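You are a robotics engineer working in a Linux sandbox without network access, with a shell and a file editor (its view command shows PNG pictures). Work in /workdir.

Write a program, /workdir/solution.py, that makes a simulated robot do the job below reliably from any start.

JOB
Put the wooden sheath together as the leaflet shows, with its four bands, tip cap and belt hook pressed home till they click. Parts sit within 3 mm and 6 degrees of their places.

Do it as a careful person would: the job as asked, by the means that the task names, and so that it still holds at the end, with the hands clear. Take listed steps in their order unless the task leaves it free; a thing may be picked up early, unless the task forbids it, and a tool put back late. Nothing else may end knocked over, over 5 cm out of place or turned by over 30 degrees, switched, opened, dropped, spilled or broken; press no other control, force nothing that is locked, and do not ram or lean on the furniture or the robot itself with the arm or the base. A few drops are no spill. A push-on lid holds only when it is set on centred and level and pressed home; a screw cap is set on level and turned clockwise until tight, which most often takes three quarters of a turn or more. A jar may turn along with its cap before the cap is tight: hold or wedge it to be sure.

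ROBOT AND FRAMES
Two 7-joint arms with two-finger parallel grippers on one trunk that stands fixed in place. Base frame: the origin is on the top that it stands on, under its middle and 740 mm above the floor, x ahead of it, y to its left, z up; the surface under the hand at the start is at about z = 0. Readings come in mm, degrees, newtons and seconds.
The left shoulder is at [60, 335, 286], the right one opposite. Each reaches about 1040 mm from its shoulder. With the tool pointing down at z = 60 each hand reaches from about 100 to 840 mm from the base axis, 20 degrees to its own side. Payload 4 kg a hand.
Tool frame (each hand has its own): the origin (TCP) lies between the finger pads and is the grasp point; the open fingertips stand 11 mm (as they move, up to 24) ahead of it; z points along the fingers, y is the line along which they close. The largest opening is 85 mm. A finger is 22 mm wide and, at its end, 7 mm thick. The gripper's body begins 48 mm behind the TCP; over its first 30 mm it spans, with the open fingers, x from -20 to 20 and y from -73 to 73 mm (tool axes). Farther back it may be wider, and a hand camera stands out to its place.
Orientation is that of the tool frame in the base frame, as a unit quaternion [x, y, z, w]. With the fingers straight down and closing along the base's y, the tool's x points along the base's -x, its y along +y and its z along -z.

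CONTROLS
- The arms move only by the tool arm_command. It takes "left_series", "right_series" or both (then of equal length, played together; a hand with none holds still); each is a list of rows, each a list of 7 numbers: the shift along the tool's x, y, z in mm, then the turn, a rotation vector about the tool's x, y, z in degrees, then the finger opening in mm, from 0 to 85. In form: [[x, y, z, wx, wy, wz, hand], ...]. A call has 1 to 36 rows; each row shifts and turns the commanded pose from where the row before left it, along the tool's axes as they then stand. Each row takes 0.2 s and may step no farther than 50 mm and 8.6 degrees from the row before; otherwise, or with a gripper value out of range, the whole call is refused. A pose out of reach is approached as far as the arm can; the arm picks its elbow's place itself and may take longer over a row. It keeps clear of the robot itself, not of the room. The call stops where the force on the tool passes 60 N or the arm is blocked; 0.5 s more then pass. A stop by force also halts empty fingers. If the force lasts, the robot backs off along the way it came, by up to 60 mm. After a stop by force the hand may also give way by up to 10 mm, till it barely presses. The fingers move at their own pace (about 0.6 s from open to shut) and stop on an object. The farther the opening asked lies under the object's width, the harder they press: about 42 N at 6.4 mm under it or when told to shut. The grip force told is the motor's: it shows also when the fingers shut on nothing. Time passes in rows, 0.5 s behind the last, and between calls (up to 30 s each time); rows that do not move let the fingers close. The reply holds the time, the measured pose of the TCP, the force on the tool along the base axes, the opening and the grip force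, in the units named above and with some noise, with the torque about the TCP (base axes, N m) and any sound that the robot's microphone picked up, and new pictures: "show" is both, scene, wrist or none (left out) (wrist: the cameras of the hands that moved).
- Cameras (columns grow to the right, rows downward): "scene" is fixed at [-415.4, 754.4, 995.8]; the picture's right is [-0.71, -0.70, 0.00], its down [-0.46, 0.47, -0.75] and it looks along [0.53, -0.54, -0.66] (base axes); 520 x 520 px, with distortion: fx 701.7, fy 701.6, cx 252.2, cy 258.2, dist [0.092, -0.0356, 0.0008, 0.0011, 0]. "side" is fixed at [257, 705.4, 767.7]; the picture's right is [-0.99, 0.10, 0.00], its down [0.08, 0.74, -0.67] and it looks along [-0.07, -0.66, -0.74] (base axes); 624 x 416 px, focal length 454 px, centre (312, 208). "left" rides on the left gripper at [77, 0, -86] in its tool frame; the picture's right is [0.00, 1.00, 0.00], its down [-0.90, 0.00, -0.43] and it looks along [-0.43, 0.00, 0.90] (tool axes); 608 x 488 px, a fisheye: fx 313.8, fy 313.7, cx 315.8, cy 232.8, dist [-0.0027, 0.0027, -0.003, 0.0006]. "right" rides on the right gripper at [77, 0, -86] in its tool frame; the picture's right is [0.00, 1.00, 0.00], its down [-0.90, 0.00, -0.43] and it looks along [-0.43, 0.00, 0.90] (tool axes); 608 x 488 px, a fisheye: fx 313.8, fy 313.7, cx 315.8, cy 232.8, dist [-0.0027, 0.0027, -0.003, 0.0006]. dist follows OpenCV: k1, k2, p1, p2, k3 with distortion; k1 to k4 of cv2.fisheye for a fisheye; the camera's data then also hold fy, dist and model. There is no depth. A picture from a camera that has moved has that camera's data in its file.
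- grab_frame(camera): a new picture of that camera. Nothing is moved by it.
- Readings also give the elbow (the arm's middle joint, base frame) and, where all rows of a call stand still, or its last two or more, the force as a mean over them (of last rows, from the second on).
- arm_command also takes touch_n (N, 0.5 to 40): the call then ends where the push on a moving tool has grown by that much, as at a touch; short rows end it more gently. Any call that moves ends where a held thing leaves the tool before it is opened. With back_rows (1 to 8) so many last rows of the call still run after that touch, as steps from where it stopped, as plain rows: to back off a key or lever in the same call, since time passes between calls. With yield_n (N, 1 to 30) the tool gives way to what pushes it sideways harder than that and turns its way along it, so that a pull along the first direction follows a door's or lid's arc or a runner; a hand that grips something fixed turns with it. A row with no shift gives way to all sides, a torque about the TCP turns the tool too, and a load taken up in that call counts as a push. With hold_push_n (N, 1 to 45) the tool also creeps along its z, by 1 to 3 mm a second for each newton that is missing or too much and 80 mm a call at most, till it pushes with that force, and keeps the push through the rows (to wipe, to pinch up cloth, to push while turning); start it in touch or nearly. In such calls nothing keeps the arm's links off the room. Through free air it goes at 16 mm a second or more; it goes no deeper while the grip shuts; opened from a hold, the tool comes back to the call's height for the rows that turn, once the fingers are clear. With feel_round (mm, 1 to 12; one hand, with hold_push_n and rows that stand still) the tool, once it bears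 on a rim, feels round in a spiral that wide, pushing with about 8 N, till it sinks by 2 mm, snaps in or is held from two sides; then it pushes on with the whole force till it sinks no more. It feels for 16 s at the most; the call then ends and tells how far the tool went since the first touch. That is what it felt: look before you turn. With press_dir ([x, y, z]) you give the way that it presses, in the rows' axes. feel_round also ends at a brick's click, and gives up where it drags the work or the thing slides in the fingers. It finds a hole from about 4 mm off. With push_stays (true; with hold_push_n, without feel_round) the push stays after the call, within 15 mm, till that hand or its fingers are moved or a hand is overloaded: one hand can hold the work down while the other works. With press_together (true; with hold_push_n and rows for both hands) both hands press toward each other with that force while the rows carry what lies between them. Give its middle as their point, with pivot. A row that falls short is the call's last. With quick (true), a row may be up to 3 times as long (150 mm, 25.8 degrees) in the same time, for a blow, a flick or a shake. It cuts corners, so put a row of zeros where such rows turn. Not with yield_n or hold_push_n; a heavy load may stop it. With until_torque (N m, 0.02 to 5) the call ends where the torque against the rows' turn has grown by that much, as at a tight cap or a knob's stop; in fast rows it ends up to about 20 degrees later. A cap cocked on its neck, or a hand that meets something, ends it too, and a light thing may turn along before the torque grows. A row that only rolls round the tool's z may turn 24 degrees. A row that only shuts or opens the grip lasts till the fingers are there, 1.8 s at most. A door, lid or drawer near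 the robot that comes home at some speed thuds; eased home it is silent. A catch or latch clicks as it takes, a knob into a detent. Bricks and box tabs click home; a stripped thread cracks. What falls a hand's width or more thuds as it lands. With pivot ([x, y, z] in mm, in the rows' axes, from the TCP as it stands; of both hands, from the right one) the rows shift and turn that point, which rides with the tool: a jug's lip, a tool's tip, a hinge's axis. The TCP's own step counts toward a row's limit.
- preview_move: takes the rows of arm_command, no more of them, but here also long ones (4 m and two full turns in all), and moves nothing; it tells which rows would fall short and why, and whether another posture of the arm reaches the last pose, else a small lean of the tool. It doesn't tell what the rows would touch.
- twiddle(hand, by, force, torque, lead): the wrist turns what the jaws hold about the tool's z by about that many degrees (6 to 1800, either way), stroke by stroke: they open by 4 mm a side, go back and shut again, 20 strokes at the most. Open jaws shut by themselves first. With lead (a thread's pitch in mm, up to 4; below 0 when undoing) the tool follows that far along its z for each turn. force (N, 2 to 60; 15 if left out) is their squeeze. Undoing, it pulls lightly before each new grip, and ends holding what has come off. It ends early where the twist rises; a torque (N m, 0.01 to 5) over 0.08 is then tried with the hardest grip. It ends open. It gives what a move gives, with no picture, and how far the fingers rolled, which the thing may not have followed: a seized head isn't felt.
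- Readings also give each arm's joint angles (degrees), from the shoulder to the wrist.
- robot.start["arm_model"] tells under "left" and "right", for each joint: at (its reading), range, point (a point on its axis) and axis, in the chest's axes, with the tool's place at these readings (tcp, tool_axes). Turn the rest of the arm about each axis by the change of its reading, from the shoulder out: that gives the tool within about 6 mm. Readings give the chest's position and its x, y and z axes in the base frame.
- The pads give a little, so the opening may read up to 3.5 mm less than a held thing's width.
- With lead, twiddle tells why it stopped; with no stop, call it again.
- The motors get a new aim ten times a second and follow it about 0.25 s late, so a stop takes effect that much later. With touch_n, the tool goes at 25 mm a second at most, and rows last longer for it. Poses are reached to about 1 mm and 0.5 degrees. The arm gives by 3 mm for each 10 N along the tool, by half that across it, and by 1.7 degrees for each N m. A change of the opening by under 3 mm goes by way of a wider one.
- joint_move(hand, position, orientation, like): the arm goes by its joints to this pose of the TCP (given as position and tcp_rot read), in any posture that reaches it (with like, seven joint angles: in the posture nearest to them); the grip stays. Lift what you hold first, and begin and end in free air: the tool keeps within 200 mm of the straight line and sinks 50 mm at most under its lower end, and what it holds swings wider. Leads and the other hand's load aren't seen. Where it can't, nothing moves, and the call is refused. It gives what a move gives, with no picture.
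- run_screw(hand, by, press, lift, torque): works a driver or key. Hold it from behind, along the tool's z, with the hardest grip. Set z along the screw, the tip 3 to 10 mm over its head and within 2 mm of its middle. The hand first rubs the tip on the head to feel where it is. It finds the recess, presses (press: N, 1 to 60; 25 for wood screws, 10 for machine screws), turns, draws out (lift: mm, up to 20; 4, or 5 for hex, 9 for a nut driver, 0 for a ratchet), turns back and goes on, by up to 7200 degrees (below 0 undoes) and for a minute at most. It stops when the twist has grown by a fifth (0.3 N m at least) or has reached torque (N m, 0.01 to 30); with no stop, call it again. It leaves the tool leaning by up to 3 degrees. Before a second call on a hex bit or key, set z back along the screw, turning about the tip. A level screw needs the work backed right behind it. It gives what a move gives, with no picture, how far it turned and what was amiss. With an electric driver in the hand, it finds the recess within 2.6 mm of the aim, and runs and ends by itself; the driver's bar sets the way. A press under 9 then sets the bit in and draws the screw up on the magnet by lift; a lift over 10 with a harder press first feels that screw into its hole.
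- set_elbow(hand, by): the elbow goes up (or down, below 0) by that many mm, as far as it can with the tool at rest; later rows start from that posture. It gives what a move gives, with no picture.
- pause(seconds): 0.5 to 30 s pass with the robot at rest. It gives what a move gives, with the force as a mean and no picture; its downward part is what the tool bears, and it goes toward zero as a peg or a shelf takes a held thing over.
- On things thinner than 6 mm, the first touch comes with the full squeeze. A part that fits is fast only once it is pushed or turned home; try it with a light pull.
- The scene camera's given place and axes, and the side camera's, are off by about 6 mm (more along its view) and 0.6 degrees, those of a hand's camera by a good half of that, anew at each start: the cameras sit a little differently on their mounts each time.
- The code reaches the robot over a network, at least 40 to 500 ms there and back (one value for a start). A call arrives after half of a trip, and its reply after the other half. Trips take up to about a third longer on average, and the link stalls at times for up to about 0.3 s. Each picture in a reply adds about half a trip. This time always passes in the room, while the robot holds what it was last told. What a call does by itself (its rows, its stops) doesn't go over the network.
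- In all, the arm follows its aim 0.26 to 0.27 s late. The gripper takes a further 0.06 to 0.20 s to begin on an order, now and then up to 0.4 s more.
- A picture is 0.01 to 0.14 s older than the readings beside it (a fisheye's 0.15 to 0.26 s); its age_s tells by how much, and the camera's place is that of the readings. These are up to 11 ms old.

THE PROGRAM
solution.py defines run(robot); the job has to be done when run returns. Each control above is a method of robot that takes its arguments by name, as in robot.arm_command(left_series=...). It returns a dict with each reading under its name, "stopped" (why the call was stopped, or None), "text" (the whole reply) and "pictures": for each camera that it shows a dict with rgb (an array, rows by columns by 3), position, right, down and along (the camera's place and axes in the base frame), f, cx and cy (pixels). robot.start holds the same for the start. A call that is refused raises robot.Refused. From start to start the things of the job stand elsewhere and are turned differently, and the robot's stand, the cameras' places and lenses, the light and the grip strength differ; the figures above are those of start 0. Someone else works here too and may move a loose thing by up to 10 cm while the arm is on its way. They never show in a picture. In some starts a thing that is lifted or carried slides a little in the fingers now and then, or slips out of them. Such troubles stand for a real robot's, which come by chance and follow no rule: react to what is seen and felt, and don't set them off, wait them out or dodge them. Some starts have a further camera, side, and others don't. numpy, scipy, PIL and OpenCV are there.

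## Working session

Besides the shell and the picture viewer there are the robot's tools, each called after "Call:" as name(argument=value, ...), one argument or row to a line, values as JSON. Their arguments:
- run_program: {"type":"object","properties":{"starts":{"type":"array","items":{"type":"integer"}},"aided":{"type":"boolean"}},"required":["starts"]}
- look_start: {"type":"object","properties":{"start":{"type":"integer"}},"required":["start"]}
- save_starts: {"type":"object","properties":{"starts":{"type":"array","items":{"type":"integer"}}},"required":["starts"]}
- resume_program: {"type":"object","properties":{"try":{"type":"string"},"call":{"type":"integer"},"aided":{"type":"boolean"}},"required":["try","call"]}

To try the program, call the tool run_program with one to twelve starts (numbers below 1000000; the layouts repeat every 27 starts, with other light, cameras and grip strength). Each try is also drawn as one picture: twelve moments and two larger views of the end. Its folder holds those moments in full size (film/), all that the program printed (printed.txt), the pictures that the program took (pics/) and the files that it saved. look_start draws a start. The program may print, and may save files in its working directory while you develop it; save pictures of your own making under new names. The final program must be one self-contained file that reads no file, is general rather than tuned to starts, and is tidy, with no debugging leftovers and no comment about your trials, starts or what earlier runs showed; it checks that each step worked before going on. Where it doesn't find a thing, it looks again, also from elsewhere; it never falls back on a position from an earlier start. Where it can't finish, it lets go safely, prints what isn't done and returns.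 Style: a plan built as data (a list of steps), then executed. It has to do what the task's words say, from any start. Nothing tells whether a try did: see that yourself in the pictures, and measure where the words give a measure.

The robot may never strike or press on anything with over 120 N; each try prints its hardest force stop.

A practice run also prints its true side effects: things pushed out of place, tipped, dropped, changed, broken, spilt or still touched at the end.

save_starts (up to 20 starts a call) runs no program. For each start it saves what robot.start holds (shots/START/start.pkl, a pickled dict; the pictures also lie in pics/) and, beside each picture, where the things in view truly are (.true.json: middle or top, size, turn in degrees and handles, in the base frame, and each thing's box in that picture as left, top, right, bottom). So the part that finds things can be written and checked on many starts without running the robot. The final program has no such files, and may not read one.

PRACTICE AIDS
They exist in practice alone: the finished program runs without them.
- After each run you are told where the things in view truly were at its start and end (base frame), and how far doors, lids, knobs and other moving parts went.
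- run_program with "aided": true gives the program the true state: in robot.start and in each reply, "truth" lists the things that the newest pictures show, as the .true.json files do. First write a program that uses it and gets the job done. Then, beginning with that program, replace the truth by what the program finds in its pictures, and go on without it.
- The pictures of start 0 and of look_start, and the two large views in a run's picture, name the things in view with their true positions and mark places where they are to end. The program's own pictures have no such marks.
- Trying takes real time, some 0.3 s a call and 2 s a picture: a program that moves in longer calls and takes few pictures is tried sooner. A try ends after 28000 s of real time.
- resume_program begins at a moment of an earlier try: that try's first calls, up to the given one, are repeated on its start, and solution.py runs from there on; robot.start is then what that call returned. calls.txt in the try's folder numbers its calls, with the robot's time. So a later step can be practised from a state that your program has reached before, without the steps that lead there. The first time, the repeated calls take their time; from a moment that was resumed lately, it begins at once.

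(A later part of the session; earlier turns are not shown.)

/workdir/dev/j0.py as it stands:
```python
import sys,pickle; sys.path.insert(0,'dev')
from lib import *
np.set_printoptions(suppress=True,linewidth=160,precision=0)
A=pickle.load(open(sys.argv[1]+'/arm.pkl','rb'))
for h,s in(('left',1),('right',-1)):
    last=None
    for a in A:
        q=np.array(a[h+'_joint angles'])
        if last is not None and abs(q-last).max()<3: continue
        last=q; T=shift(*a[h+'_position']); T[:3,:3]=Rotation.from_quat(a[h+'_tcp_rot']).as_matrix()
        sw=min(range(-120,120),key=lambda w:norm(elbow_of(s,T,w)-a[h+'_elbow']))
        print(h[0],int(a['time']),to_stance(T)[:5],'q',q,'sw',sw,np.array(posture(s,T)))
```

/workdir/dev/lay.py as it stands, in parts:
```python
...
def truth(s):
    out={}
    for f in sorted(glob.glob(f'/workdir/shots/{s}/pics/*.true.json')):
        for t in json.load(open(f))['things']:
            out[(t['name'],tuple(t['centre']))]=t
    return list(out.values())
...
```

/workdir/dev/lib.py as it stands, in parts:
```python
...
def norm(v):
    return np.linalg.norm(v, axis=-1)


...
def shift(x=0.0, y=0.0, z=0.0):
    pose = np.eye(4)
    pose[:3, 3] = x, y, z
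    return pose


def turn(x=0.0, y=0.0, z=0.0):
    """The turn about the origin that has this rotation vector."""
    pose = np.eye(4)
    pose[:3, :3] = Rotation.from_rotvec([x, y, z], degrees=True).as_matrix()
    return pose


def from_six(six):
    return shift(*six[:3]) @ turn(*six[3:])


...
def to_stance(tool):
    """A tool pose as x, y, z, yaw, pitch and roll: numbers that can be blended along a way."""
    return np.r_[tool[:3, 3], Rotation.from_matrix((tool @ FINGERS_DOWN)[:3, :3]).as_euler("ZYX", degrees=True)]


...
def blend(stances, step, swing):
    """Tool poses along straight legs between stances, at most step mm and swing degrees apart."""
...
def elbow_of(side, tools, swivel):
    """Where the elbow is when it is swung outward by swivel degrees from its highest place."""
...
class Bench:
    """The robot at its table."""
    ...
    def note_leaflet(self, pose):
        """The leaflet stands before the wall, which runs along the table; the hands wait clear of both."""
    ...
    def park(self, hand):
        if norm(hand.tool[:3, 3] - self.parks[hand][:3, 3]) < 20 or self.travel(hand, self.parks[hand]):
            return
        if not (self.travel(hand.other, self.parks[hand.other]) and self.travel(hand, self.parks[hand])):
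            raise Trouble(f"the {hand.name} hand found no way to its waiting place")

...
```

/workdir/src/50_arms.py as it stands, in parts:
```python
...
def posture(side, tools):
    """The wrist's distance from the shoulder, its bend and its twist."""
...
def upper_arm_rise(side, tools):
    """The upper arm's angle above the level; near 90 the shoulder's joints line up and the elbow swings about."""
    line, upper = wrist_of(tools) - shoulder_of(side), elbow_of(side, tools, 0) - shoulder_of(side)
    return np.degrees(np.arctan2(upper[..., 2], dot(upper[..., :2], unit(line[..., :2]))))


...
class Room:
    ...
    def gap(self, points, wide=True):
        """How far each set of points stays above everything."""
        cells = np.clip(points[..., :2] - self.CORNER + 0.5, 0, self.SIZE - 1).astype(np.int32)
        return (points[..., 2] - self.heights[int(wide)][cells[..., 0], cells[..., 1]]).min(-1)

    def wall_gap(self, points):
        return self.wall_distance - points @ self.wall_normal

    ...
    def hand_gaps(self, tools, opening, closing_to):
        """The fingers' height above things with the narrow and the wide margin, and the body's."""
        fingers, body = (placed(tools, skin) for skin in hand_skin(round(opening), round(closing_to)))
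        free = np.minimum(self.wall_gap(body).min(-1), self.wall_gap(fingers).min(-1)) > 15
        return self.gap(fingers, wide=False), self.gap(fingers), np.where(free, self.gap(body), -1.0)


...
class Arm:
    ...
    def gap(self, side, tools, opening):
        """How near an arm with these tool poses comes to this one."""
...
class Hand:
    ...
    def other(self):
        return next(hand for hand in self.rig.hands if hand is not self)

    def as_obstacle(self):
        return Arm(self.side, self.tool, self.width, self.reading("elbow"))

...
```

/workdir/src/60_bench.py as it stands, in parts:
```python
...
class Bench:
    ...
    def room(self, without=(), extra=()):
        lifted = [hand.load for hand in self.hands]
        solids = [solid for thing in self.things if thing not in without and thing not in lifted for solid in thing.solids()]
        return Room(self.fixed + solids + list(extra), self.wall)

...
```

Call:
run_program(
  starts=[2,3,4,5,6,7,9,10,11,12,13,14],
  aided=true,
)

```text
start 2: the program crashed; ended at 67 s after 36 calls; force stops 0; side effects: none; picture: runs/025_start2/film.png
truly, at the start (base frame, mm): sheath back middle [229.0, 141.0, 6.0], turned -103.0 degrees; carved sheath front middle [333.0, 79.0, 9.0], turned -91.0 degrees; sheath peg middle [230.0, 487.0, 8.0], turned -44.0 degrees; sheath peg middle [80.0, 160.0, 8.0], turned 35.0 degrees; sheath peg middle [279.0, 341.0, 8.0], turned -22.0 degrees; sheath peg middle [153.0, 118.0, 8.0], turned -122.0 degrees; brass band middle [346.0, -225.0, 16.0], turned 101.0 degrees; brass band middle [82.0, -99.0, 15.0], turned -71.0 degrees; brass band middle [163.0, -195.0, 14.0], turned -78.0 degrees; brass band middle [282.0, -124.0, 13.0], turned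 -109.0 degrees; brass tip cap middle [382.0, -315.0, 12.0], turned 89.0 degrees; belt hook middle [369.0, 294.0, 14.0], turned 134.0 degrees; sheath leaflet middle [535.0, -15.0, 133.0], turned -91.0 degrees
truly, at the end (base frame, mm): sheath back middle [229.0, 141.0, 6.0], turned -103.0 degrees; carved sheath front middle [333.0, 79.0, 9.0], turned -91.0 degrees; sheath peg middle [230.0, 487.0, 8.0], turned -44.0 degrees; sheath peg middle [80.0, 160.0, 8.0], turned 35.0 degrees; sheath peg middle [279.0, 341.0, 8.0], turned -22.0 degrees; sheath peg middle [153.0, 118.0, 8.0], turned -122.0 degrees; brass band middle [346.0, -225.0, 16.0], turned 101.0 degrees; brass band middle [82.0, -99.0, 15.0], turned -71.0 degrees; brass band middle [163.0, -195.0, 14.0], turned -78.0 degrees; brass band middle [282.0, -124.0, 13.0], turned -109.0 degrees; brass tip cap middle [382.0, -315.0, 12.0], turned 89.0 degrees; belt hook middle [369.0, 294.0, 14.0], turned 134.0 degrees
wall [1. 0. 0.] 645
views 6 calls 20 elbow gap 303.82338510277987 tucks 2 0 {'E'}
Traceback (most recent call last):
  File "solution.py", line 608, in run
    for x, y in spots: look('high', np.array([x, y, 0.]), 380)
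                       ~~~~^^^^^^^^^^^^^^^^^^^^^^^^^^^^^^^^^^^
  File "solution.py", line 599, in look
    v = b.look(*a, **k)
  File "solution.py", line 566, in look
    if self.go(hand, tools[i]):
       ~~~~~~~^^^^^^^^^^^^^^^^
  File "solution.py", line 541, in go
    return self.travel(hand, goal)
           ~~~~~~~~~~~^^^^^^^^^^^^
  File "solution.py", line 526, in travel
    hand.follow(way, room)
    ~~~~~~~~~~~^^^^^^^^^^^
  File "solution.py", line 448, in follow
    raise Trouble(f"the {self.name} arm fell short")
<run_path>.Trouble: the left arm fell short

start 3: the program ran to its end; ended at 202 s after 134 calls; force stops 0; side effects: none; picture: runs/025_start3/film.png
truly, at the start (base frame, mm): sheath back middle [231.0, 85.0, 6.0], turned -106.0 degrees; carved sheath front middle [332.0, 62.0, 9.0], turned -92.0 degrees; sheath peg middle [357.0, 288.0, 8.0], turned -124.0 degrees; sheath peg middle [157.0, 240.0, 8.0], turned 22.0 degrees; sheath peg middle [223.0, 287.0, 8.0], turned 39.0 degrees; sheath peg middle [416.0, 189.0, 8.0], turned -178.0 degrees; brass band middle [349.0, -204.0, 16.0], turned 125.0 degrees; brass band middle [255.0, -166.0, 15.0], turned -81.0 degrees; brass band middle [149.0, -106.0, 14.0], turned -83.0 degrees; brass band middle [337.0, -137.0, 13.0], turned -133.0 degrees; brass tip cap middle [154.0, -315.0, 12.0], turned 98.0 degrees; belt hook middle [142.0, 98.0, 14.0], turned -153.0 degrees; sheath leaflet middle [561.0, 133.0, 133.0], turned -95.0 degrees
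truly, at the end (base frame, mm): sheath back middle [231.0, 85.0, 6.0], turned -106.0 degrees; carved sheath front middle [332.0, 62.0, 9.0], turned -92.0 degrees; sheath peg middle [357.0, 288.0, 8.0], turned -124.0 degrees; sheath peg middle [157.0, 240.0, 8.0], turned 22.0 degrees; sheath peg middle [223.0, 287.0, 8.0], turned 39.0 degrees; sheath peg middle [416.0, 189.0, 8.0], turned -178.0 degrees; brass band middle [349.0, -204.0, 16.0], turned 125.0 degrees; brass band middle [255.0, -166.0, 15.0], turned -81.0 degrees; brass band middle [149.0, -106.0, 14.0], turned -83.0 degrees; brass band middle [337.0, -137.0, 13.0], turned -133.0 degrees; brass tip cap middle [154.0, -315.0, 12.0], turned 98.0 degrees; belt hook middle [142.0, 98.0, 14.0], turned -153.0 degrees; sheath leaflet middle [561.0, 133.0, 133.0], turned -95.0 degrees
wall [1. 0. 0.] 686
views 32 calls 64 elbow gap 314.77090140221 tucks 6 0 {'E'}

start 4: the program ran to its end; ended at 194 s after 132 calls; force stops 0; side effects: none; picture: runs/025_start4/film.png
truly, at the start (base frame, mm): sheath back middle [223.0, 62.0, 6.0], turned -102.0 degrees; carved sheath front middle [329.0, -3.0, 9.0], turned -92.0 degrees; sheath peg middle [391.0, 9.0, 8.0], turned -70.0 degrees; sheath peg middle [293.0, 404.0, 8.0], turned 83.0 degrees; sheath peg middle [436.0, 247.0, 8.0], turned -95.0 degrees; brass band middle [291.0, -320.0, 16.0], turned 64.0 degrees; brass band middle [217.0, -190.0, 15.0], turned -122.0 degrees; brass band middle [189.0, -341.0, 14.0], turned -48.0 degrees; brass band middle [306.0, -235.0, 13.0], turned -143.0 degrees; brass tip cap middle [182.0, -437.0, 12.0], turned 121.0 degrees; belt hook middle [140.0, 376.0, 14.0], turned -19.0 degrees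; sheath leaflet middle [543.0, -21.0, 133.0], turned -88.0 degrees
truly, at the end (base frame, mm): sheath back middle [223.0, 62.0, 6.0], turned -102.0 degrees; carved sheath front middle [329.0, -3.0, 9.0], turned -92.0 degrees; sheath peg middle [391.0, 9.0, 8.0], turned -70.0 degrees; sheath peg middle [100.0, 171.0, 8.0], turned -126.0 degrees; sheath peg middle [436.0, 247.0, 8.0], turned -95.0 degrees; brass band middle [291.0, -320.0, 16.0], turned 64.0 degrees; brass band middle [217.0, -190.0, 15.0], turned -122.0 degrees; brass band middle [189.0, -341.0, 14.0], turned -48.0 degrees; brass band middle [306.0, -235.0, 13.0], turned -143.0 degrees; brass tip cap middle [182.0, -437.0, 12.0], turned 121.0 degrees; belt hook middle [140.0, 376.0, 14.0], turned -19.0 degrees; sheath leaflet middle [543.0, -21.0, 133.0], turned -88.0 degrees
wall [1. 0. 0.] 657
views 32 calls 60 elbow gap 280.5133169385744 tucks 3 0 {'E'}

start 5: the program ran to its end; ended at 200 s after 131 calls; force stops 0; side effects: none; picture: runs/025_start5/film.png
truly, at the start (base frame, mm): sheath back middle [227.0, 26.0, 6.0], turned -101.0 degrees; carved sheath front middle [345.0, 16.0, 9.0], turned -99.0 degrees; sheath peg middle [193.0, 188.0, 19.0], turned 121.0 degrees; sheath peg middle [175.0, 290.0, 8.0], turned -109.0 degrees; sheath peg middle [132.0, 27.0, 8.0], turned 91.0 degrees; sheath peg middle [142.0, 79.0, 8.0], turned -14.0 degrees; brass band middle [386.0, -281.0, 16.0], turned 67.0 degrees; brass band middle [70.0, -243.0, 15.0], turned -112.0 degrees; brass band middle [293.0, -312.0, 14.0], turned -77.0 degrees; brass band middle [194.0, -193.0, 13.0], turned -122.0 degrees; brass tip cap middle [279.0, -371.0, 12.0], turned 72.0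 degrees; belt hook middle [129.0, 121.0, 14.0], turned 150.0 degrees; sheath leaflet middle [544.0, 63.0, 133.0], turned -87.0 degrees
truly, at the end (base frame, mm): sheath back middle [227.0, 26.0, 6.0], turned -101.0 degrees; carved sheath front middle [345.0, 16.0, 9.0], turned -99.0 degrees; sheath peg middle [193.0, 188.0, 19.0], turned 121.0 degrees; sheath peg middle [175.0, 290.0, 8.0], turned -109.0 degrees; sheath peg middle [132.0, 27.0, 8.0], turned 91.0 degrees; sheath peg middle [142.0, 79.0, 8.0], turned -14.0 degrees; brass band middle [386.0, -281.0, 16.0], turned 67.0 degrees; brass band middle [70.0, -243.0, 15.0], turned -112.0 degrees; brass band middle [293.0, -312.0, 14.0], turned -77.0 degrees; brass band middle [194.0, -193.0, 13.0], turned -122.0 degrees; brass tip cap middle [279.0, -371.0, 12.0], turned 72.0 degrees; belt hook middle [129.0, 121.0, 14.0], turned 150.0 degrees; sheath leaflet middle [544.0, 63.0, 133.0], turned -87.0 degrees
wall [1. 0. 0.] 661
views 32 calls 61 elbow gap 237.3686410574324 tucks 5 0 {'E'}

start 6: the program crashed; ended at 7 s after 3 calls; force stops 0; side effects: none; picture: runs/025_start6/film.png
truly, at the start (base frame, mm): sheath back middle [646.0, 81.0, 6.0], turned 168.0 degrees; carved sheath front middle [583.0, -53.0, 9.0], turned 175.0 degrees; sheath peg middle [570.0, 147.0, 8.0], turned 24.0 degrees; sheath peg middle [738.0, 147.0, 8.0], turned -166.0 degrees; sheath peg middle [832.0, 36.0, 3.0], turned 70.0 degrees; sheath peg middle [818.0, -68.0, 8.0], turned -76.0 degrees; brass band middle [291.0, 8.0, 16.0], turned -29.0 degrees; brass band middle [370.0, 124.0, 15.0], turned 142.0 degrees; brass band middle [256.0, 169.0, 14.0], turned 177.0 degrees; brass band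 middle [347.0, -76.0, 13.0], turned 97.0 degrees; brass tip cap middle [180.0, 101.0, 12.0], turned 16.0 degrees; belt hook middle [640.0, 200.0, 14.0], turned 53.0 degrees; sheath leaflet middle [545.0, -254.0, 133.0], turned -171.0 degrees
truly, at the end (base frame, mm): sheath back middle [646.0, 81.0, 6.0], turned 168.0 degrees; carved sheath front middle [583.0, -53.0, 9.0], turned 175.0 degrees; sheath peg middle [570.0, 147.0, 8.0], turned 24.0 degrees; sheath peg middle [738.0, 147.0, 8.0], turned -166.0 degrees; sheath peg middle [832.0, 36.0, 3.0], turned 70.0 degrees; sheath peg middle [818.0, -68.0, 8.0], turned -76.0 degrees; brass band middle [291.0, 8.0, 16.0], turned -29.0 degrees; brass band middle [370.0, 124.0, 15.0], turned 142.0 degrees; brass band middle [256.0, 169.0, 14.0], turned 177.0 degrees; brass band middle [347.0, -76.0, 13.0], turned 97.0 degrees; brass tip cap middle [180.0, 101.0, 12.0], turned 16.0 degrees; belt hook middle [640.0, 200.0, 14.0], turned 53.0 degrees; sheath leaflet middle [545.0, -254.0, 133.0], turned -171.0 degrees
wall [ 0. -1.  0.] 410
views 0 calls 2 elbow gap 117.39999999999998 tucks 0 0 set()
Traceback (most recent call last):
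  File "solution.py", line 608, in run
    for x, y in spots: look('high', np.array([x, y, 0.]), 380)
                       ~~~~^^^^^^^^^^^^^^^^^^^^^^^^^^^^^^^^^^^
  File "solution.py", line 599, in look
    v = b.look(*a, **k)
  File "solution.py", line 566, in look
    if self.go(hand, tools[i]):
       ~~~~~~~^^^^^^^^^^^^^^^^
  File "solution.py", line 539, in go
    self.park(hand.other)
    ~~~~~~~~~^^^^^^^^^^^^
  File "solution.py", line 534, in park
    raise Trouble(f"the {hand.name} hand found no way to its waiting place")
<run_path>.Trouble: the right hand found no way to its waiting place

start 7: the program ran to its end; ended at 204 s after 129 calls; force stops 0; side effects: none; picture: runs/025_start7/film.png
truly, at the start (base frame, mm): sheath back middle [174.0, -82.0, 6.0], turned -106.0 degrees; carved sheath front middle [269.0, -122.0, 9.0], turned -90.0 degrees; sheath peg middle [251.0, 78.0, 8.0], turned 148.0 degrees; sheath peg middle [260.0, 241.0, 8.0], turned 22.0 degrees; sheath peg middle [334.0, 150.0, 8.0], turned -83.0 degrees; sheath peg middle [99.0, 24.0, 8.0], turned 18.0 degrees; brass band middle [194.0, -383.0, 16.0], turned 92.0 degrees; brass band middle [170.0, -334.0, 15.0], turned -94.0 degrees; brass band middle [126.0, -459.0, 14.0], turned -60.0 degrees; brass band middle [240.0, -338.0, 13.0], turned -138.0 degrees; brass tip cap middle [299.0, -494.0, 12.0], turned 47.0 degrees; belt hook middle [185.0, 295.0, 14.0], turned 37.0 degrees; sheath leaflet middle [482.0, -14.0, 133.0], turned -99.0 degrees
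truly, at the end (base frame, mm): sheath back middle [174.0, -82.0, 6.0], turned -106.0 degrees; carved sheath front middle [269.0, -122.0, 9.0], turned -90.0 degrees; sheath peg middle [251.0, 78.0, 8.0], turned 148.0 degrees; sheath peg middle [260.0, 241.0, 8.0], turned 22.0 degrees; sheath peg middle [334.0, 150.0, 8.0], turned -83.0 degrees; sheath peg middle [99.0, 24.0, 8.0], turned 18.0 degrees; brass band middle [194.0, -383.0, 16.0], turned 92.0 degrees; brass band middle [170.0, -334.0, 15.0], turned -94.0 degrees; brass band middle [126.0, -459.0, 14.0], turned -60.0 degrees; brass band middle [240.0, -338.0, 13.0], turned -138.0 degrees; brass tip cap middle [299.0, -494.0, 12.0], turned 47.0 degrees; belt hook middle [185.0, 295.0, 14.0], turned 37.0 degrees; sheath leaflet middle [482.0, -14.0, 133.0], turned -99.0 degrees
wall [1. 0. 0.] 621
no look high [ 380. -130.    0.]
views 31 calls 61 elbow gap 224.71054641193547 tucks 5 0 {'E'}

start 9: the program crashed; ended at 7 s after 3 calls; force stops 0; side effects: none; picture: runs/025_start9/film.png
truly, at the start (base frame, mm): sheath back middle [612.0, 138.0, 6.0], turned 145.0 degrees; carved sheath front middle [675.0, -45.0, 9.0], turned 171.0 degrees; sheath peg middle [728.0, 67.0, 3.0], turned 113.0 degrees; sheath peg middle [851.0, 142.0, 8.0], turned 92.0 degrees; sheath peg middle [725.0, 98.0, 19.0], turned -16.0 degrees; sheath peg middle [870.0, -111.0, 8.0], turned -124.0 degrees; brass band middle [259.0, -19.0, 16.0], turned -7.0 degrees; brass band middle [401.0, 49.0, 15.0], turned 162.0 degrees; brass band middle [264.0, 80.0, 14.0], turned -158.0 degrees; brass band middle [374.0, -81.0, 13.0], turned 145.0 degrees; brass tip cap middle [177.0, 141.0, 12.0], turned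 -14.0 degrees; belt hook middle [770.0, 276.0, 14.0], turned 2.0 degrees; sheath leaflet middle [614.0, -245.0, 133.0], turned 180.0 degrees
truly, at the end (base frame, mm): sheath back middle [612.0, 138.0, 6.0], turned 145.0 degrees; carved sheath front middle [675.0, -45.0, 9.0], turned 171.0 degrees; sheath peg middle [728.0, 67.0, 3.0], turned 113.0 degrees; sheath peg middle [851.0, 142.0, 8.0], turned 92.0 degrees; sheath peg middle [725.0, 98.0, 19.0], turned -16.0 degrees; sheath peg middle [870.0, -111.0, 8.0], turned -124.0 degrees; brass band middle [259.0, -19.0, 16.0], turned -7.0 degrees; brass band middle [401.0, 49.0, 15.0], turned 162.0 degrees; brass band middle [264.0, 80.0, 14.0], turned -158.0 degrees; brass band middle [374.0, -81.0, 13.0], turned 145.0 degrees; brass tip cap middle [177.0, 141.0, 12.0], turned -14.0 degrees; belt hook middle [770.0, 276.0, 14.0], turned 2.0 degrees; sheath leaflet middle [614.0, -245.0, 133.0], turned 180.0 degrees
wall [-0. -1.  0.] 410
views 0 calls 2 elbow gap 88.30000000000001 tucks 0 0 set()
Traceback (most recent call last):
  File "solution.py", line 608, in run
    for x, y in spots: look('high', np.array([x, y, 0.]), 380)
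                       ~~~~^^^^^^^^^^^^^^^^^^^^^^^^^^^^^^^^^^^
  File "solution.py", line 599, in look
    v = b.look(*a, **k)
  File "solution.py", line 566, in look
    if self.go(hand, tools[i]):
       ~~~~~~~^^^^^^^^^^^^^^^^
  File "solution.py", line 539, in go
    self.park(hand.other)
    ~~~~~~~~~^^^^^^^^^^^^
  File "solution.py", line 534, in park
    raise Trouble(f"the {hand.name} hand found no way to its waiting place")
<run_path>.Trouble: the right hand found no way to its waiting place

start 10: the program ran to its end; ended at 185 s after 118 calls; force stops 0; side effects: none; picture: runs/025_start10/film.png
truly, at the start (base frame, mm): sheath back middle [220.0, 113.0, 6.0], turned -105.0 degrees; carved sheath front middle [326.0, 57.0, 9.0], turned -88.0 degrees; sheath peg middle [118.0, 69.0, 8.0], turned 43.0 degrees; sheath peg middle [220.0, 189.0, 19.0], turned -64.0 degrees; sheath peg middle [262.0, 134.0, 8.0], turned 136.0 degrees; sheath peg middle [313.0, 313.0, 8.0], turned 79.0 degrees; brass band middle [421.0, -213.0, 16.0], turned 130.0 degrees; brass band middle [168.0, -171.0, 15.0], turned -103.0 degrees; brass band middle [209.0, -256.0, 14.0], turned -113.0 degrees; brass band middle [210.0, -102.0, 13.0], turned -130.0 degrees; brass tip cap middle [207.0, -338.0, 12.0], turned 89.0 degrees; belt hook middle [263.0, 307.0, 9.0], turned -160.0 degrees; sheath leaflet middle [511.0, 122.0, 133.0], turned -83.0 degrees
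truly, at the end (base frame, mm): sheath back middle [220.0, 113.0, 6.0], turned -105.0 degrees; carved sheath front middle [326.0, 57.0, 9.0], turned -88.0 degrees; sheath peg middle [118.0, 69.0, 8.0], turned 43.0 degrees; sheath peg middle [220.0, 189.0, 19.0], turned -64.0 degrees; sheath peg middle [262.0, 134.0, 8.0], turned 136.0 degrees; sheath peg middle [313.0, 313.0, 8.0], turned 79.0 degrees; brass band middle [421.0, -213.0, 16.0], turned 130.0 degrees; brass band middle [168.0, -171.0, 15.0], turned -103.0 degrees; brass band middle [209.0, -256.0, 14.0], turned -113.0 degrees; brass band middle [210.0, -102.0, 13.0], turned -130.0 degrees; brass tip cap middle [207.0, -338.0, 12.0], turned 89.0 degrees; belt hook middle [235.0, 315.0, 9.0], turned -153.0 degrees; sheath leaflet middle [511.0, 122.0, 133.0], turned -83.0 degrees
wall [1. 0. 0.] 643
views 32 calls 50 elbow gap 246.82114762311267 tucks 2 0 {'E'}

start 11: the program ran to its end; ended at 144 s after 128 calls; force stops 0; side effects: none; picture: runs/025_start11/film.png
truly, at the start (base frame, mm): sheath back middle [360.0, -88.0, 6.0], turned -18.0 degrees; carved sheath front middle [385.0, 38.0, 9.0], turned -2.0 degrees; sheath peg middle [96.0, 65.0, 8.0], turned 170.0 degrees; sheath peg middle [205.0, -63.0, 19.0], turned 15.0 degrees; sheath peg middle [367.0, -181.0, 8.0], turned -95.0 degrees; sheath peg middle [358.0, -147.0, 8.0], turned 98.0 degrees; brass band middle [739.0, 43.0, 16.0], turned -159.0 degrees; brass band middle [581.0, -185.0, 15.0], turned -17.0 degrees; brass band middle [640.0, -208.0, 14.0], turned -24.0 degrees; brass band middle [587.0, -51.0, 13.0], turned -79.0 degrees; brass tip cap middle [774.0, -42.0, 12.0], turned 156.0 degrees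; belt hook middle [350.0, -242.0, 14.0], turned -68.0 degrees; sheath leaflet middle [501.0, 223.0, 133.0], turned -8.0 degrees
truly, at the end (base frame, mm): sheath back middle [360.0, -88.0, 6.0], turned -18.0 degrees; carved sheath front middle [385.0, 38.0, 9.0], turned -2.0 degrees; sheath peg middle [96.0, 65.0, 8.0], turned 170.0 degrees; sheath peg middle [205.0, -63.0, 19.0], turned 15.0 degrees; sheath peg middle [367.0, -181.0, 8.0], turned -95.0 degrees; sheath peg middle [358.0, -147.0, 8.0], turned 98.0 degrees; brass band middle [739.0, 43.0, 16.0], turned -159.0 degrees; brass band middle [581.0, -185.0, 15.0], turned -17.0 degrees; brass band middle [640.0, -208.0, 14.0], turned -24.0 degrees; brass band middle [587.0, -51.0, 13.0], turned -79.0 degrees; brass tip cap middle [774.0, -42.0, 12.0], turned 156.0 degrees; belt hook middle [350.0, -242.0, 14.0], turned -68.0 degrees; sheath leaflet middle [501.0, 223.0, 133.0], turned -8.0 degrees
wall [0. 1. 0.] 410
no look cal [ 420. -100.    0.]
views 31 calls 63 elbow gap 65.5 tucks 4 0 {'E'}

start 12: the program ran to its end; ended at 156 s after 131 calls; force stops 0; side effects: none; picture: runs/025_start12/film.png
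truly, at the start (base frame, mm): sheath back middle [647.0, 63.0, 6.0], turned 166.0 degrees; carved sheath front middle [568.0, -36.0, 9.0], turned 180.0 degrees; sheath peg middle [798.0, 193.0, 8.0], turned -90.0 degrees; sheath peg middle [739.0, 76.0, 19.0], turned 123.0 degrees; sheath peg middle [647.0, 130.0, 8.0], turned 80.0 degrees; sheath peg middle [705.0, -116.0, 8.0], turned 24.0 degrees; brass band middle [242.0, 80.0, 16.0], turned -8.0 degrees; brass band middle [420.0, 132.0, 15.0], turned 147.0 degrees; brass band middle [363.0, 153.0, 14.0], turned 177.0 degrees; brass band middle [428.0, -119.0, 13.0], turned 137.0 degrees; brass tip cap middle [185.0, 23.0, 12.0], turned -32.0 degrees; belt hook middle [666.0, 179.0, 14.0], turned 87.0 degrees; sheath leaflet middle [601.0, -276.0, 133.0], turned -178.0 degrees
truly, at the end (base frame, mm): sheath back middle [647.0, 63.0, 6.0], turned 166.0 degrees; carved sheath front middle [568.0, -36.0, 9.0], turned 180.0 degrees; sheath peg middle [798.0, 193.0, 8.0], turned -90.0 degrees; sheath peg middle [739.0, 76.0, 19.0], turned 123.0 degrees; sheath peg middle [647.0, 130.0, 8.0], turned 80.0 degrees; sheath peg middle [705.0, -116.0, 8.0], turned 24.0 degrees; brass band middle [242.0, 80.0, 16.0], turned -8.0 degrees; brass band middle [420.0, 132.0, 15.0], turned 147.0 degrees; brass band middle [363.0, 153.0, 14.0], turned 177.0 degrees; brass band middle [428.0, -119.0, 13.0], turned 137.0 degrees; brass tip cap middle [185.0, 23.0, 12.0], turned -32.0 degrees; belt hook middle [666.0, 179.0, 14.0], turned 87.0 degrees; sheath leaflet middle [601.0, -276.0, 133.0], turned -178.0 degrees
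wall [ 0. -1.  0.] 410
views 32 calls 63 elbow gap 92.89999999999998 tucks 3 0 {'E'}

start 13: the program ran to its end; ended at 210 s after 131 calls; force stops 0; side effects: none; picture: runs/025_start13/film.png
truly, at the start (base frame, mm): sheath back middle [243.0, 69.0, 6.0], turned -103.0 degrees; carved sheath front middle [338.0, 26.0, 9.0], turned -89.0 degrees; sheath peg middle [157.0, 25.0, 8.0], turned 86.0 degrees; sheath peg middle [325.0, 231.0, 8.0], turned -169.0 degrees; sheath peg middle [279.0, 284.0, 8.0], turned 173.0 degrees; sheath peg middle [157.0, 75.0, 8.0], turned -16.0 degrees; brass band middle [349.0, -255.0, 16.0], turned 133.0 degrees; brass band middle [180.0, -214.0, 15.0], turned -121.0 degrees; brass band middle [279.0, -301.0, 14.0], turned -90.0 degrees; brass band middle [300.0, -186.0, 13.0], turned -141.0 degrees; brass tip cap middle [254.0, -381.0, 12.0], turned 119.0 degrees; belt hook middle [102.0, 240.0, 14.0], turned 101.0 degrees; sheath leaflet middle [526.0, 19.0, 133.0], turned -91.0 degrees
truly, at the end (base frame, mm): sheath back middle [243.0, 69.0, 6.0], turned -103.0 degrees; carved sheath front middle [338.0, 26.0, 9.0], turned -89.0 degrees; sheath peg middle [157.0, 25.0, 8.0], turned 86.0 degrees; sheath peg middle [325.0, 231.0, 8.0], turned -169.0 degrees; sheath peg middle [279.0, 284.0, 8.0], turned 173.0 degrees; sheath peg middle [157.0, 75.0, 8.0], turned -16.0 degrees; brass band middle [349.0, -255.0, 16.0], turned 133.0 degrees; brass band middle [180.0, -214.0, 15.0], turned -121.0 degrees; brass band middle [279.0, -301.0, 14.0], turned -90.0 degrees; brass band middle [300.0, -186.0, 13.0], turned -141.0 degrees; brass tip cap middle [254.0, -381.0, 12.0], turned 119.0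 degrees; belt hook middle [102.0, 240.0, 14.0], turned 101.0 degrees; sheath leaflet middle [526.0, 19.0, 133.0], turned -91.0 degrees
wall [1. 0. 0.] 636
views 32 calls 61 elbow gap 215.7233851027798 tucks 5 0 {'E'}

start 14: the program crashed; ended at 7 s after 3 calls; force stops 0; side effects: none; picture: runs/025_start14/film.png
truly, at the start (base frame, mm): sheath back middle [656.0, 57.0, 6.0], turned 178.0 degrees; carved sheath front middle [582.0, -66.0, 9.0], turned 179.0 degrees; sheath peg middle [556.0, 170.0, 8.0], turned 132.0 degrees; sheath peg middle [663.0, 85.0, 19.0], turned -133.0 degrees; sheath peg middle [916.0, 201.0, 8.0], turned 106.0 degrees; sheath peg middle [890.0, 107.0, 8.0], turned 22.0 degrees; brass band middle [409.0, 58.0, 16.0], turned 25.0 degrees; brass band middle [365.0, 179.0, 15.0], turned -172.0 degrees; brass band middle [276.0, 39.0, 14.0], turned 151.0 degrees; brass band middle [361.0, -81.0, 13.0], turned 132.0 degrees; brass tip cap middle [156.0, 95.0, 12.0], turned -28.0 degrees; belt hook middle [939.0, -61.0, 14.0], turned 131.0 degrees; sheath leaflet middle [577.0, -243.0, 133.0], turned 176.0 degrees
truly, at the end (base frame, mm): sheath back middle [656.0, 57.0, 6.0], turned 178.0 degrees; carved sheath front middle [582.0, -66.0, 9.0], turned 179.0 degrees; sheath peg middle [556.0, 170.0, 8.0], turned 132.0 degrees; sheath peg middle [663.0, 85.0, 19.0], turned -133.0 degrees; sheath peg middle [916.0, 201.0, 8.0], turned 106.0 degrees; sheath peg middle [890.0, 107.0, 8.0], turned 22.0 degrees; brass band middle [409.0, 58.0, 16.0], turned 25.0 degrees; brass band middle [365.0, 179.0, 15.0], turned -172.0 degrees; brass band middle [276.0, 39.0, 14.0], turned 151.0 degrees; brass band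 middle [361.0, -81.0, 13.0], turned 132.0 degrees; brass tip cap middle [156.0, 95.0, 12.0], turned -28.0 degrees; belt hook middle [939.0, -61.0, 14.0], turned 131.0 degrees; sheath leaflet middle [577.0, -243.0, 133.0], turned 176.0 degrees
wall [-0. -1.  0.] 410
views 0 calls 2 elbow gap 61.39999999999998 tucks 0 0 set()
Traceback (most recent call last):
  File "solution.py", line 608, in run
    for x, y in spots: look('high', np.array([x, y, 0.]), 380)
                       ~~~~^^^^^^^^^^^^^^^^^^^^^^^^^^^^^^^^^^^
  File "solution.py", line 599, in look
    v = b.look(*a, **k)
  File "solution.py", line 566, in look
    if self.go(hand, tools[i]):
       ~~~~~~~^^^^^^^^^^^^^^^^
  File "solution.py", line 539, in go
    self.park(hand.other)
    ~~~~~~~~~^^^^^^^^^^^^
  File "solution.py", line 534, in park
    raise Trouble(f"the {hand.name} hand found no way to its waiting place")
<run_path>.Trouble: the right hand found no way to its waiting place
```

```bash
cd /workdir && python dev/j0.py runs/025_start2 | head -12; cat > dev/stub.py <<'E'
import sys,pickle,glob; sys.path.insert(0,'/workdir/dev')
from lib import *
from lay import truth
np.set_printoptions(suppress=True,linewidth=160,precision=1)
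class Stub:
    class Refused(Exception): pass
    def __init__(s,n):
        s.start=pickle.load(open(f'/workdir/shots/{n}/start.pkl','rb')); s.state=dict(s.start); s.T={}; s.rows=0
        for h in('left','right'):
            T=shift(*s.start[h+'_position']); T[:3,:3]=Rotation.from_quat(s.start[h+'_tcp_rot']).as_matrix(); s.T[h]=T
    def arm_command(s,**kw):
        s.state=dict(s.state)
        for h,side in(('left',1),('right',-1)):
            for r in kw.get(h+'_series',[]):
                assert norm(np.array(r[:3]))<=50 and norm(np.array(r[3:6]))<=8.6
                s.T[h]=s.T[h]@from_six(r[:6]); s.state[h+'_gripper_width']=r[6]; s.rows+=1
            T=s.T[h]; s.state.update({h+'_position':T[:3,3],h+'_tcp_rot':Rotation.from_matrix(T[:3,:3]).as_quat(),h+'_elbow':elbow_of(side,T,10)})
        return s.state
    def preview_move(s,**kw): return {'text':'ok'}
    def set_elbow(s,**kw): return s.state
    def grab_frame(s,camera): return s.start
def leaflet(n):
    t=[t for t in truth(n) if 'leaflet' in t['name']][0]; return shift(*t['centre'][:2])@turn(z=t['yaw'])
if __name__=='__main__':
    for n in range(27):
        b=Bench(Stub(n)); b.note_leaflet(leaflet(n)); out=[]
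        for h in b.hands:
            b=Bench(Stub(n)); b.note_leaflet(leaflet(n)); h=b.hands[h.side<0]
            try: b.park(h); b.park(h.other); out.append(b.rig.robot.rows)
            except Trouble as e: out.append(str(e))
        print(n,[b.parks[h][:3,3].round().tolist() for h in b.hands],out)
E
python dev/stub.py
```

```text
l 3 [408. 213. 303.   0.  -0.] q [-34.  23. -73.  96.  23.  78. 137.] sw 29 [ 492.   73. -160.]
l 10 [402. 110. 293. 103.   0.] q [  1.  20. -43.  91.  13.  75.  31.] sw 17 [518.  73. -44.]
l 14 [ 402.  173.  286. -153.    6.] q [ 13.  10. -18. 101.   9.  67. -62.] sw 4 [474.  67.  53.]
l 18 [404. 358. 276. -60.  15.] q [   7.   13.    2.   99.   12.   77. -129.] sw 0 [483.  77. 118.]
l 22 [ 471.  404.  329. -152.    3.] q [-15.  13.  -7.  88.   3.  76. -21.] sw 3 [532.  76.  19.]
l 24 [490. 421. 346. 180.   0.] q [-19.  18. -11.  78.   4.  84.   9.] sw 5 [572.  84. -12.]
l 54 [ 259.  -23.  300. -180.    6.] q [ 43.  14. -28.  94.  13.  72. -74.] sw 10 [509.  71.  61.]
l 56 [  82. -130.  276.  180.   15.] q [  77.   26.  -32.   84.   29.   78. -113.] sw 17 [549.  74.  86.]
l 60 [373.   2. 261. 102.   4.] q [  7.  31. -60.  90.  27.  71.   8.] sw 32 [521.  66. -31.]
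l 63 [ 210. -318.  262.   45.   30.] q [ 40.  59. -72.  57.  34.  70.  45.] sw 62 [647.  70. -49.]
l 66 [ 209. -318.  262.   45.   30.] q [ 54.  45. -23.  58. -12.  66.  70.] sw 20 [647.  70. -49.]
r 3 [ 496. -326.  313. -102.    0.] q [-22.  21. -32.  83.  11.  79.  68.] sw 14 [550.  78.  77.]
0 [[490.0, 420.0, 346.0], [490.0, -420.0, 346.0]] [52, 52]
1 [[490.0, 420.0, 346.0], [738.0, -150.0, 500.0]] [60, 60]
2 [[490.0, 420.0, 346.0], [490.0, -420.0, 346.0]] [52, 52]
3 [[490.0, 420.0, 346.0], [490.0, -420.0, 346.0]] [52, 52]
4 [[490.0, 420.0, 346.0], [490.0, -420.0, 346.0]] [52, 52]
5 [[490.0, 420.0, 346.0], [490.0, -420.0, 346.0]] [52, 52]
6 [[490.0, 420.0, 346.0], [738.0, -150.0, 500.0]] ['the right hand found no way to its waiting place', 'the right hand found no way to its waiting place']
7 [[490.0, 420.0, 346.0], [490.0, -420.0, 346.0]] [52, 52]
8 [[738.0, 150.0, 500.0], [490.0, -420.0, 346.0]] ['the left hand found no way to its waiting place', 'the left hand found no way to its waiting place']
9 [[490.0, 420.0, 346.0], [738.0, -150.0, 500.0]] ['the right hand found no way to its waiting place', 'the right hand found no way to its waiting place']
10 [[490.0, 420.0, 346.0], [490.0, -420.0, 346.0]] [53, 53]
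11 [[738.0, 150.0, 500.0], [490.0, -420.0, 346.0]] [60, 60]
12 [[490.0, 420.0, 346.0], [738.0, -150.0, 500.0]] [60, 60]
13 [[490.0, 420.0, 346.0], [490.0, -420.0, 346.0]] [52, 52]
14 [[490.0, 420.0, 346.0], [738.0, -150.0, 500.0]] ['the right hand found no way to its waiting place', 'the right hand found no way to its waiting place']
15 [[490.0, 420.0, 346.0], [490.0, -420.0, 346.0]] [52, 52]
16 [[490.0, 420.0, 346.0], [738.0, -150.0, 500.0]] ['the right hand found no way to its waiting place', 'the right hand found no way to its waiting place']
17 [[490.0, 420.0, 346.0], [490.0, -420.0, 346.0]] [52, 52]
18 [[490.0, 420.0, 346.0], [490.0, -420.0, 346.0]] [52, 52]
19 [[490.0, 420.0, 346.0], [490.0, -420.0, 346.0]] [52, 52]
20 [[738.0, 150.0, 500.0], [490.0, -420.0, 346.0]] ['the left hand found no way to its waiting place', 'the left hand found no way to its waiting place']
21 [[490.0, 420.0, 346.0], [490.0, -420.0, 346.0]] [52, 52]
22 [[490.0, 420.0, 346.0], [490.0, -420.0, 346.0]] [52, 52]
23 [[490.0, 420.0, 346.0], [490.0, -420.0, 346.0]] [52, 52]
24 [[490.0, 420.0, 346.0], [490.0, -420.0, 346.0]] [52, 52]
25 [[490.0, 420.0, 346.0], [490.0, -420.0, 346.0]] [52, 52]
26 [[490.0, 420.0, 346.0], [738.0, -150.0, 500.0]] [60, 60]
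```

```bash
cd /workdir && cat > dev/t1.py <<'E'
from stub import *
for n in (6,8):
    b=Bench(Stub(n)); b.note_leaflet(leaflet(n)); h=b.hands[n==6]; room=b.room()
    f,l=to_stance(h.tool),to_stance(b.parks[h])
    for y in (180,-180):
        l[3]=y; w=blend([f,l],25,20); print(np.array(posture(h.side,w)).round(0)); print(room.wall_gap(elbow_of(h.side,w,22)),upper_arm_rise(h.side,w),h.other.as_obstacle().gap(h.side,w,85),room.hand_gaps(w,85,85)[2],sep='\n')
E
python dev/t1.py
```

```text
[[ 604.  644.  680.  712.  736.  750.  755.  748.  732.  706.  674.  639.  606.  582.]
 [  88.   98.  109.  121.  138.  137.  133.  128.  117.  100.   85.   69.   52.   34.]
 [ 163.  177. -167. -147. -117.  -92.  -68.  -48.  -39.  -36.  -30.  -22.  -15.   -8.]]
[100.2 124.  155.2 194.2 259.  272.5 283.6 290.5 270.9 224.8 183.6 140.7  98.   60.2]
[64.3 58.4 51.7 44.1 31.1 30.9 30.9 31.3 36.8 47.1 54.8 61.6 67.3 71. ]
[50. 50. 50. 50. 50. 50. 50. 50. 50. 50. 50. 50. 50. 50.]
[317.8 329.4 345.3 363.8 377.5 417.5 437.1 447.5 456.1 428.3 412.8 381.5 364.7 347.9]
[[600. 629. 651. 666. 672. 671. 662. 647. 627. 606. 586. 572. 570. 582.]
 [ 87.  94.  99. 101. 101.  98.  92.  84.  73.  62.  49.  36.  29.  34.]
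 [137. 124. 109.  94.  79.  65.  52.  41.  31.  22.  13.   5.  -2.  -8.]]
[93.4 97.  94.9 87.  74.  57.8 40.9 26.2 15.9 10.8 11.2 17.7 32.9 60.2]
[65.  61.1 57.9 55.7 54.9 55.6 57.8 61.1 64.9 68.9 72.2 74.2 74.  71. ]
[50. 50. 50. 50. 50. 50. 50. 50. 50. 50. 50. 50. 50. 50.]
[317.8 329.4 329.6 340.4 330.3 328.1 317.8 313.7 304.4 308.7 313.5 321.5 338.2 347.9]
[[ 561.  585.  605.  622.  633.  641.  643.  640.  633.  622.  609.  594.  581.  570.  565.  568.  582.]
 [  85.   90.   94.   97.   98.   98.   96.   92.   87.   80.   72.   62.   52.   42.   33.   29.   34.]
 [-132. -123. -113. -102.  -90.  -79.  -68.  -57.  -47.  -38.  -30.  -23.  -15.   -9.   -3.    3.    8.]]
[77.5 82.3 83.  80.  73.5 64.2 53.1 41.3 30.2 21.  14.5 11.1 11.1 14.8 23.4 39.1 63.8]
[74.6 71.2 68.3 65.9 64.1 63.1 62.9 63.6 65.  67.1 69.5 71.9 74.  75.5 75.7 74.3 71. ]
[50. 50. 50. 50. 50. 50. 50. 50. 50. 50. 50. 50. 50. 50. 50. 50. 50.]
[311.3 319.6 327.7 335.6 358.3 377.5 384.9 380.5 384.6 388.7 386.6 384.5 381.8 400.5 417.9 446.8 469.6]
[[ 564.  596.  628.  659.  686.  708.  724.  733.  735.  730.  718.  699.  676.  650.  623.  599.  582.]
 [  86.   94.  101.  109.  117.  124.  130.  134.  134.  124.  113.  102.   90.   77.   64.   49.   34.]
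 [-153. -166. -179.  167.  151.  133.  111.   84.   59.   53.   46.   39.   33.   27.   20.   14.    8.]]
[ 82.3 100.7 123.3 149.5 178.5 209.3 241.  272.9 295.  273.  250.4 224.  194.  161.  126.6  93.2  63.8]
[74.  69.2 63.9 58.5 52.9 47.4 41.9 36.4 32.9 38.9 44.3 49.7 55.1 60.2 64.9 68.7 71. ]
[50. 50. 50. 50. 50. 50. 50. 50. 50. 50. 50. 50. 50. 50. 50. 50. 50.]
[313.8 348.5 361.5 398.4 422.9 430.5 437.9 445.3 452.5 459.6 466.6 473.5 479.5 483.1 467.2 473.8 469.6]
```

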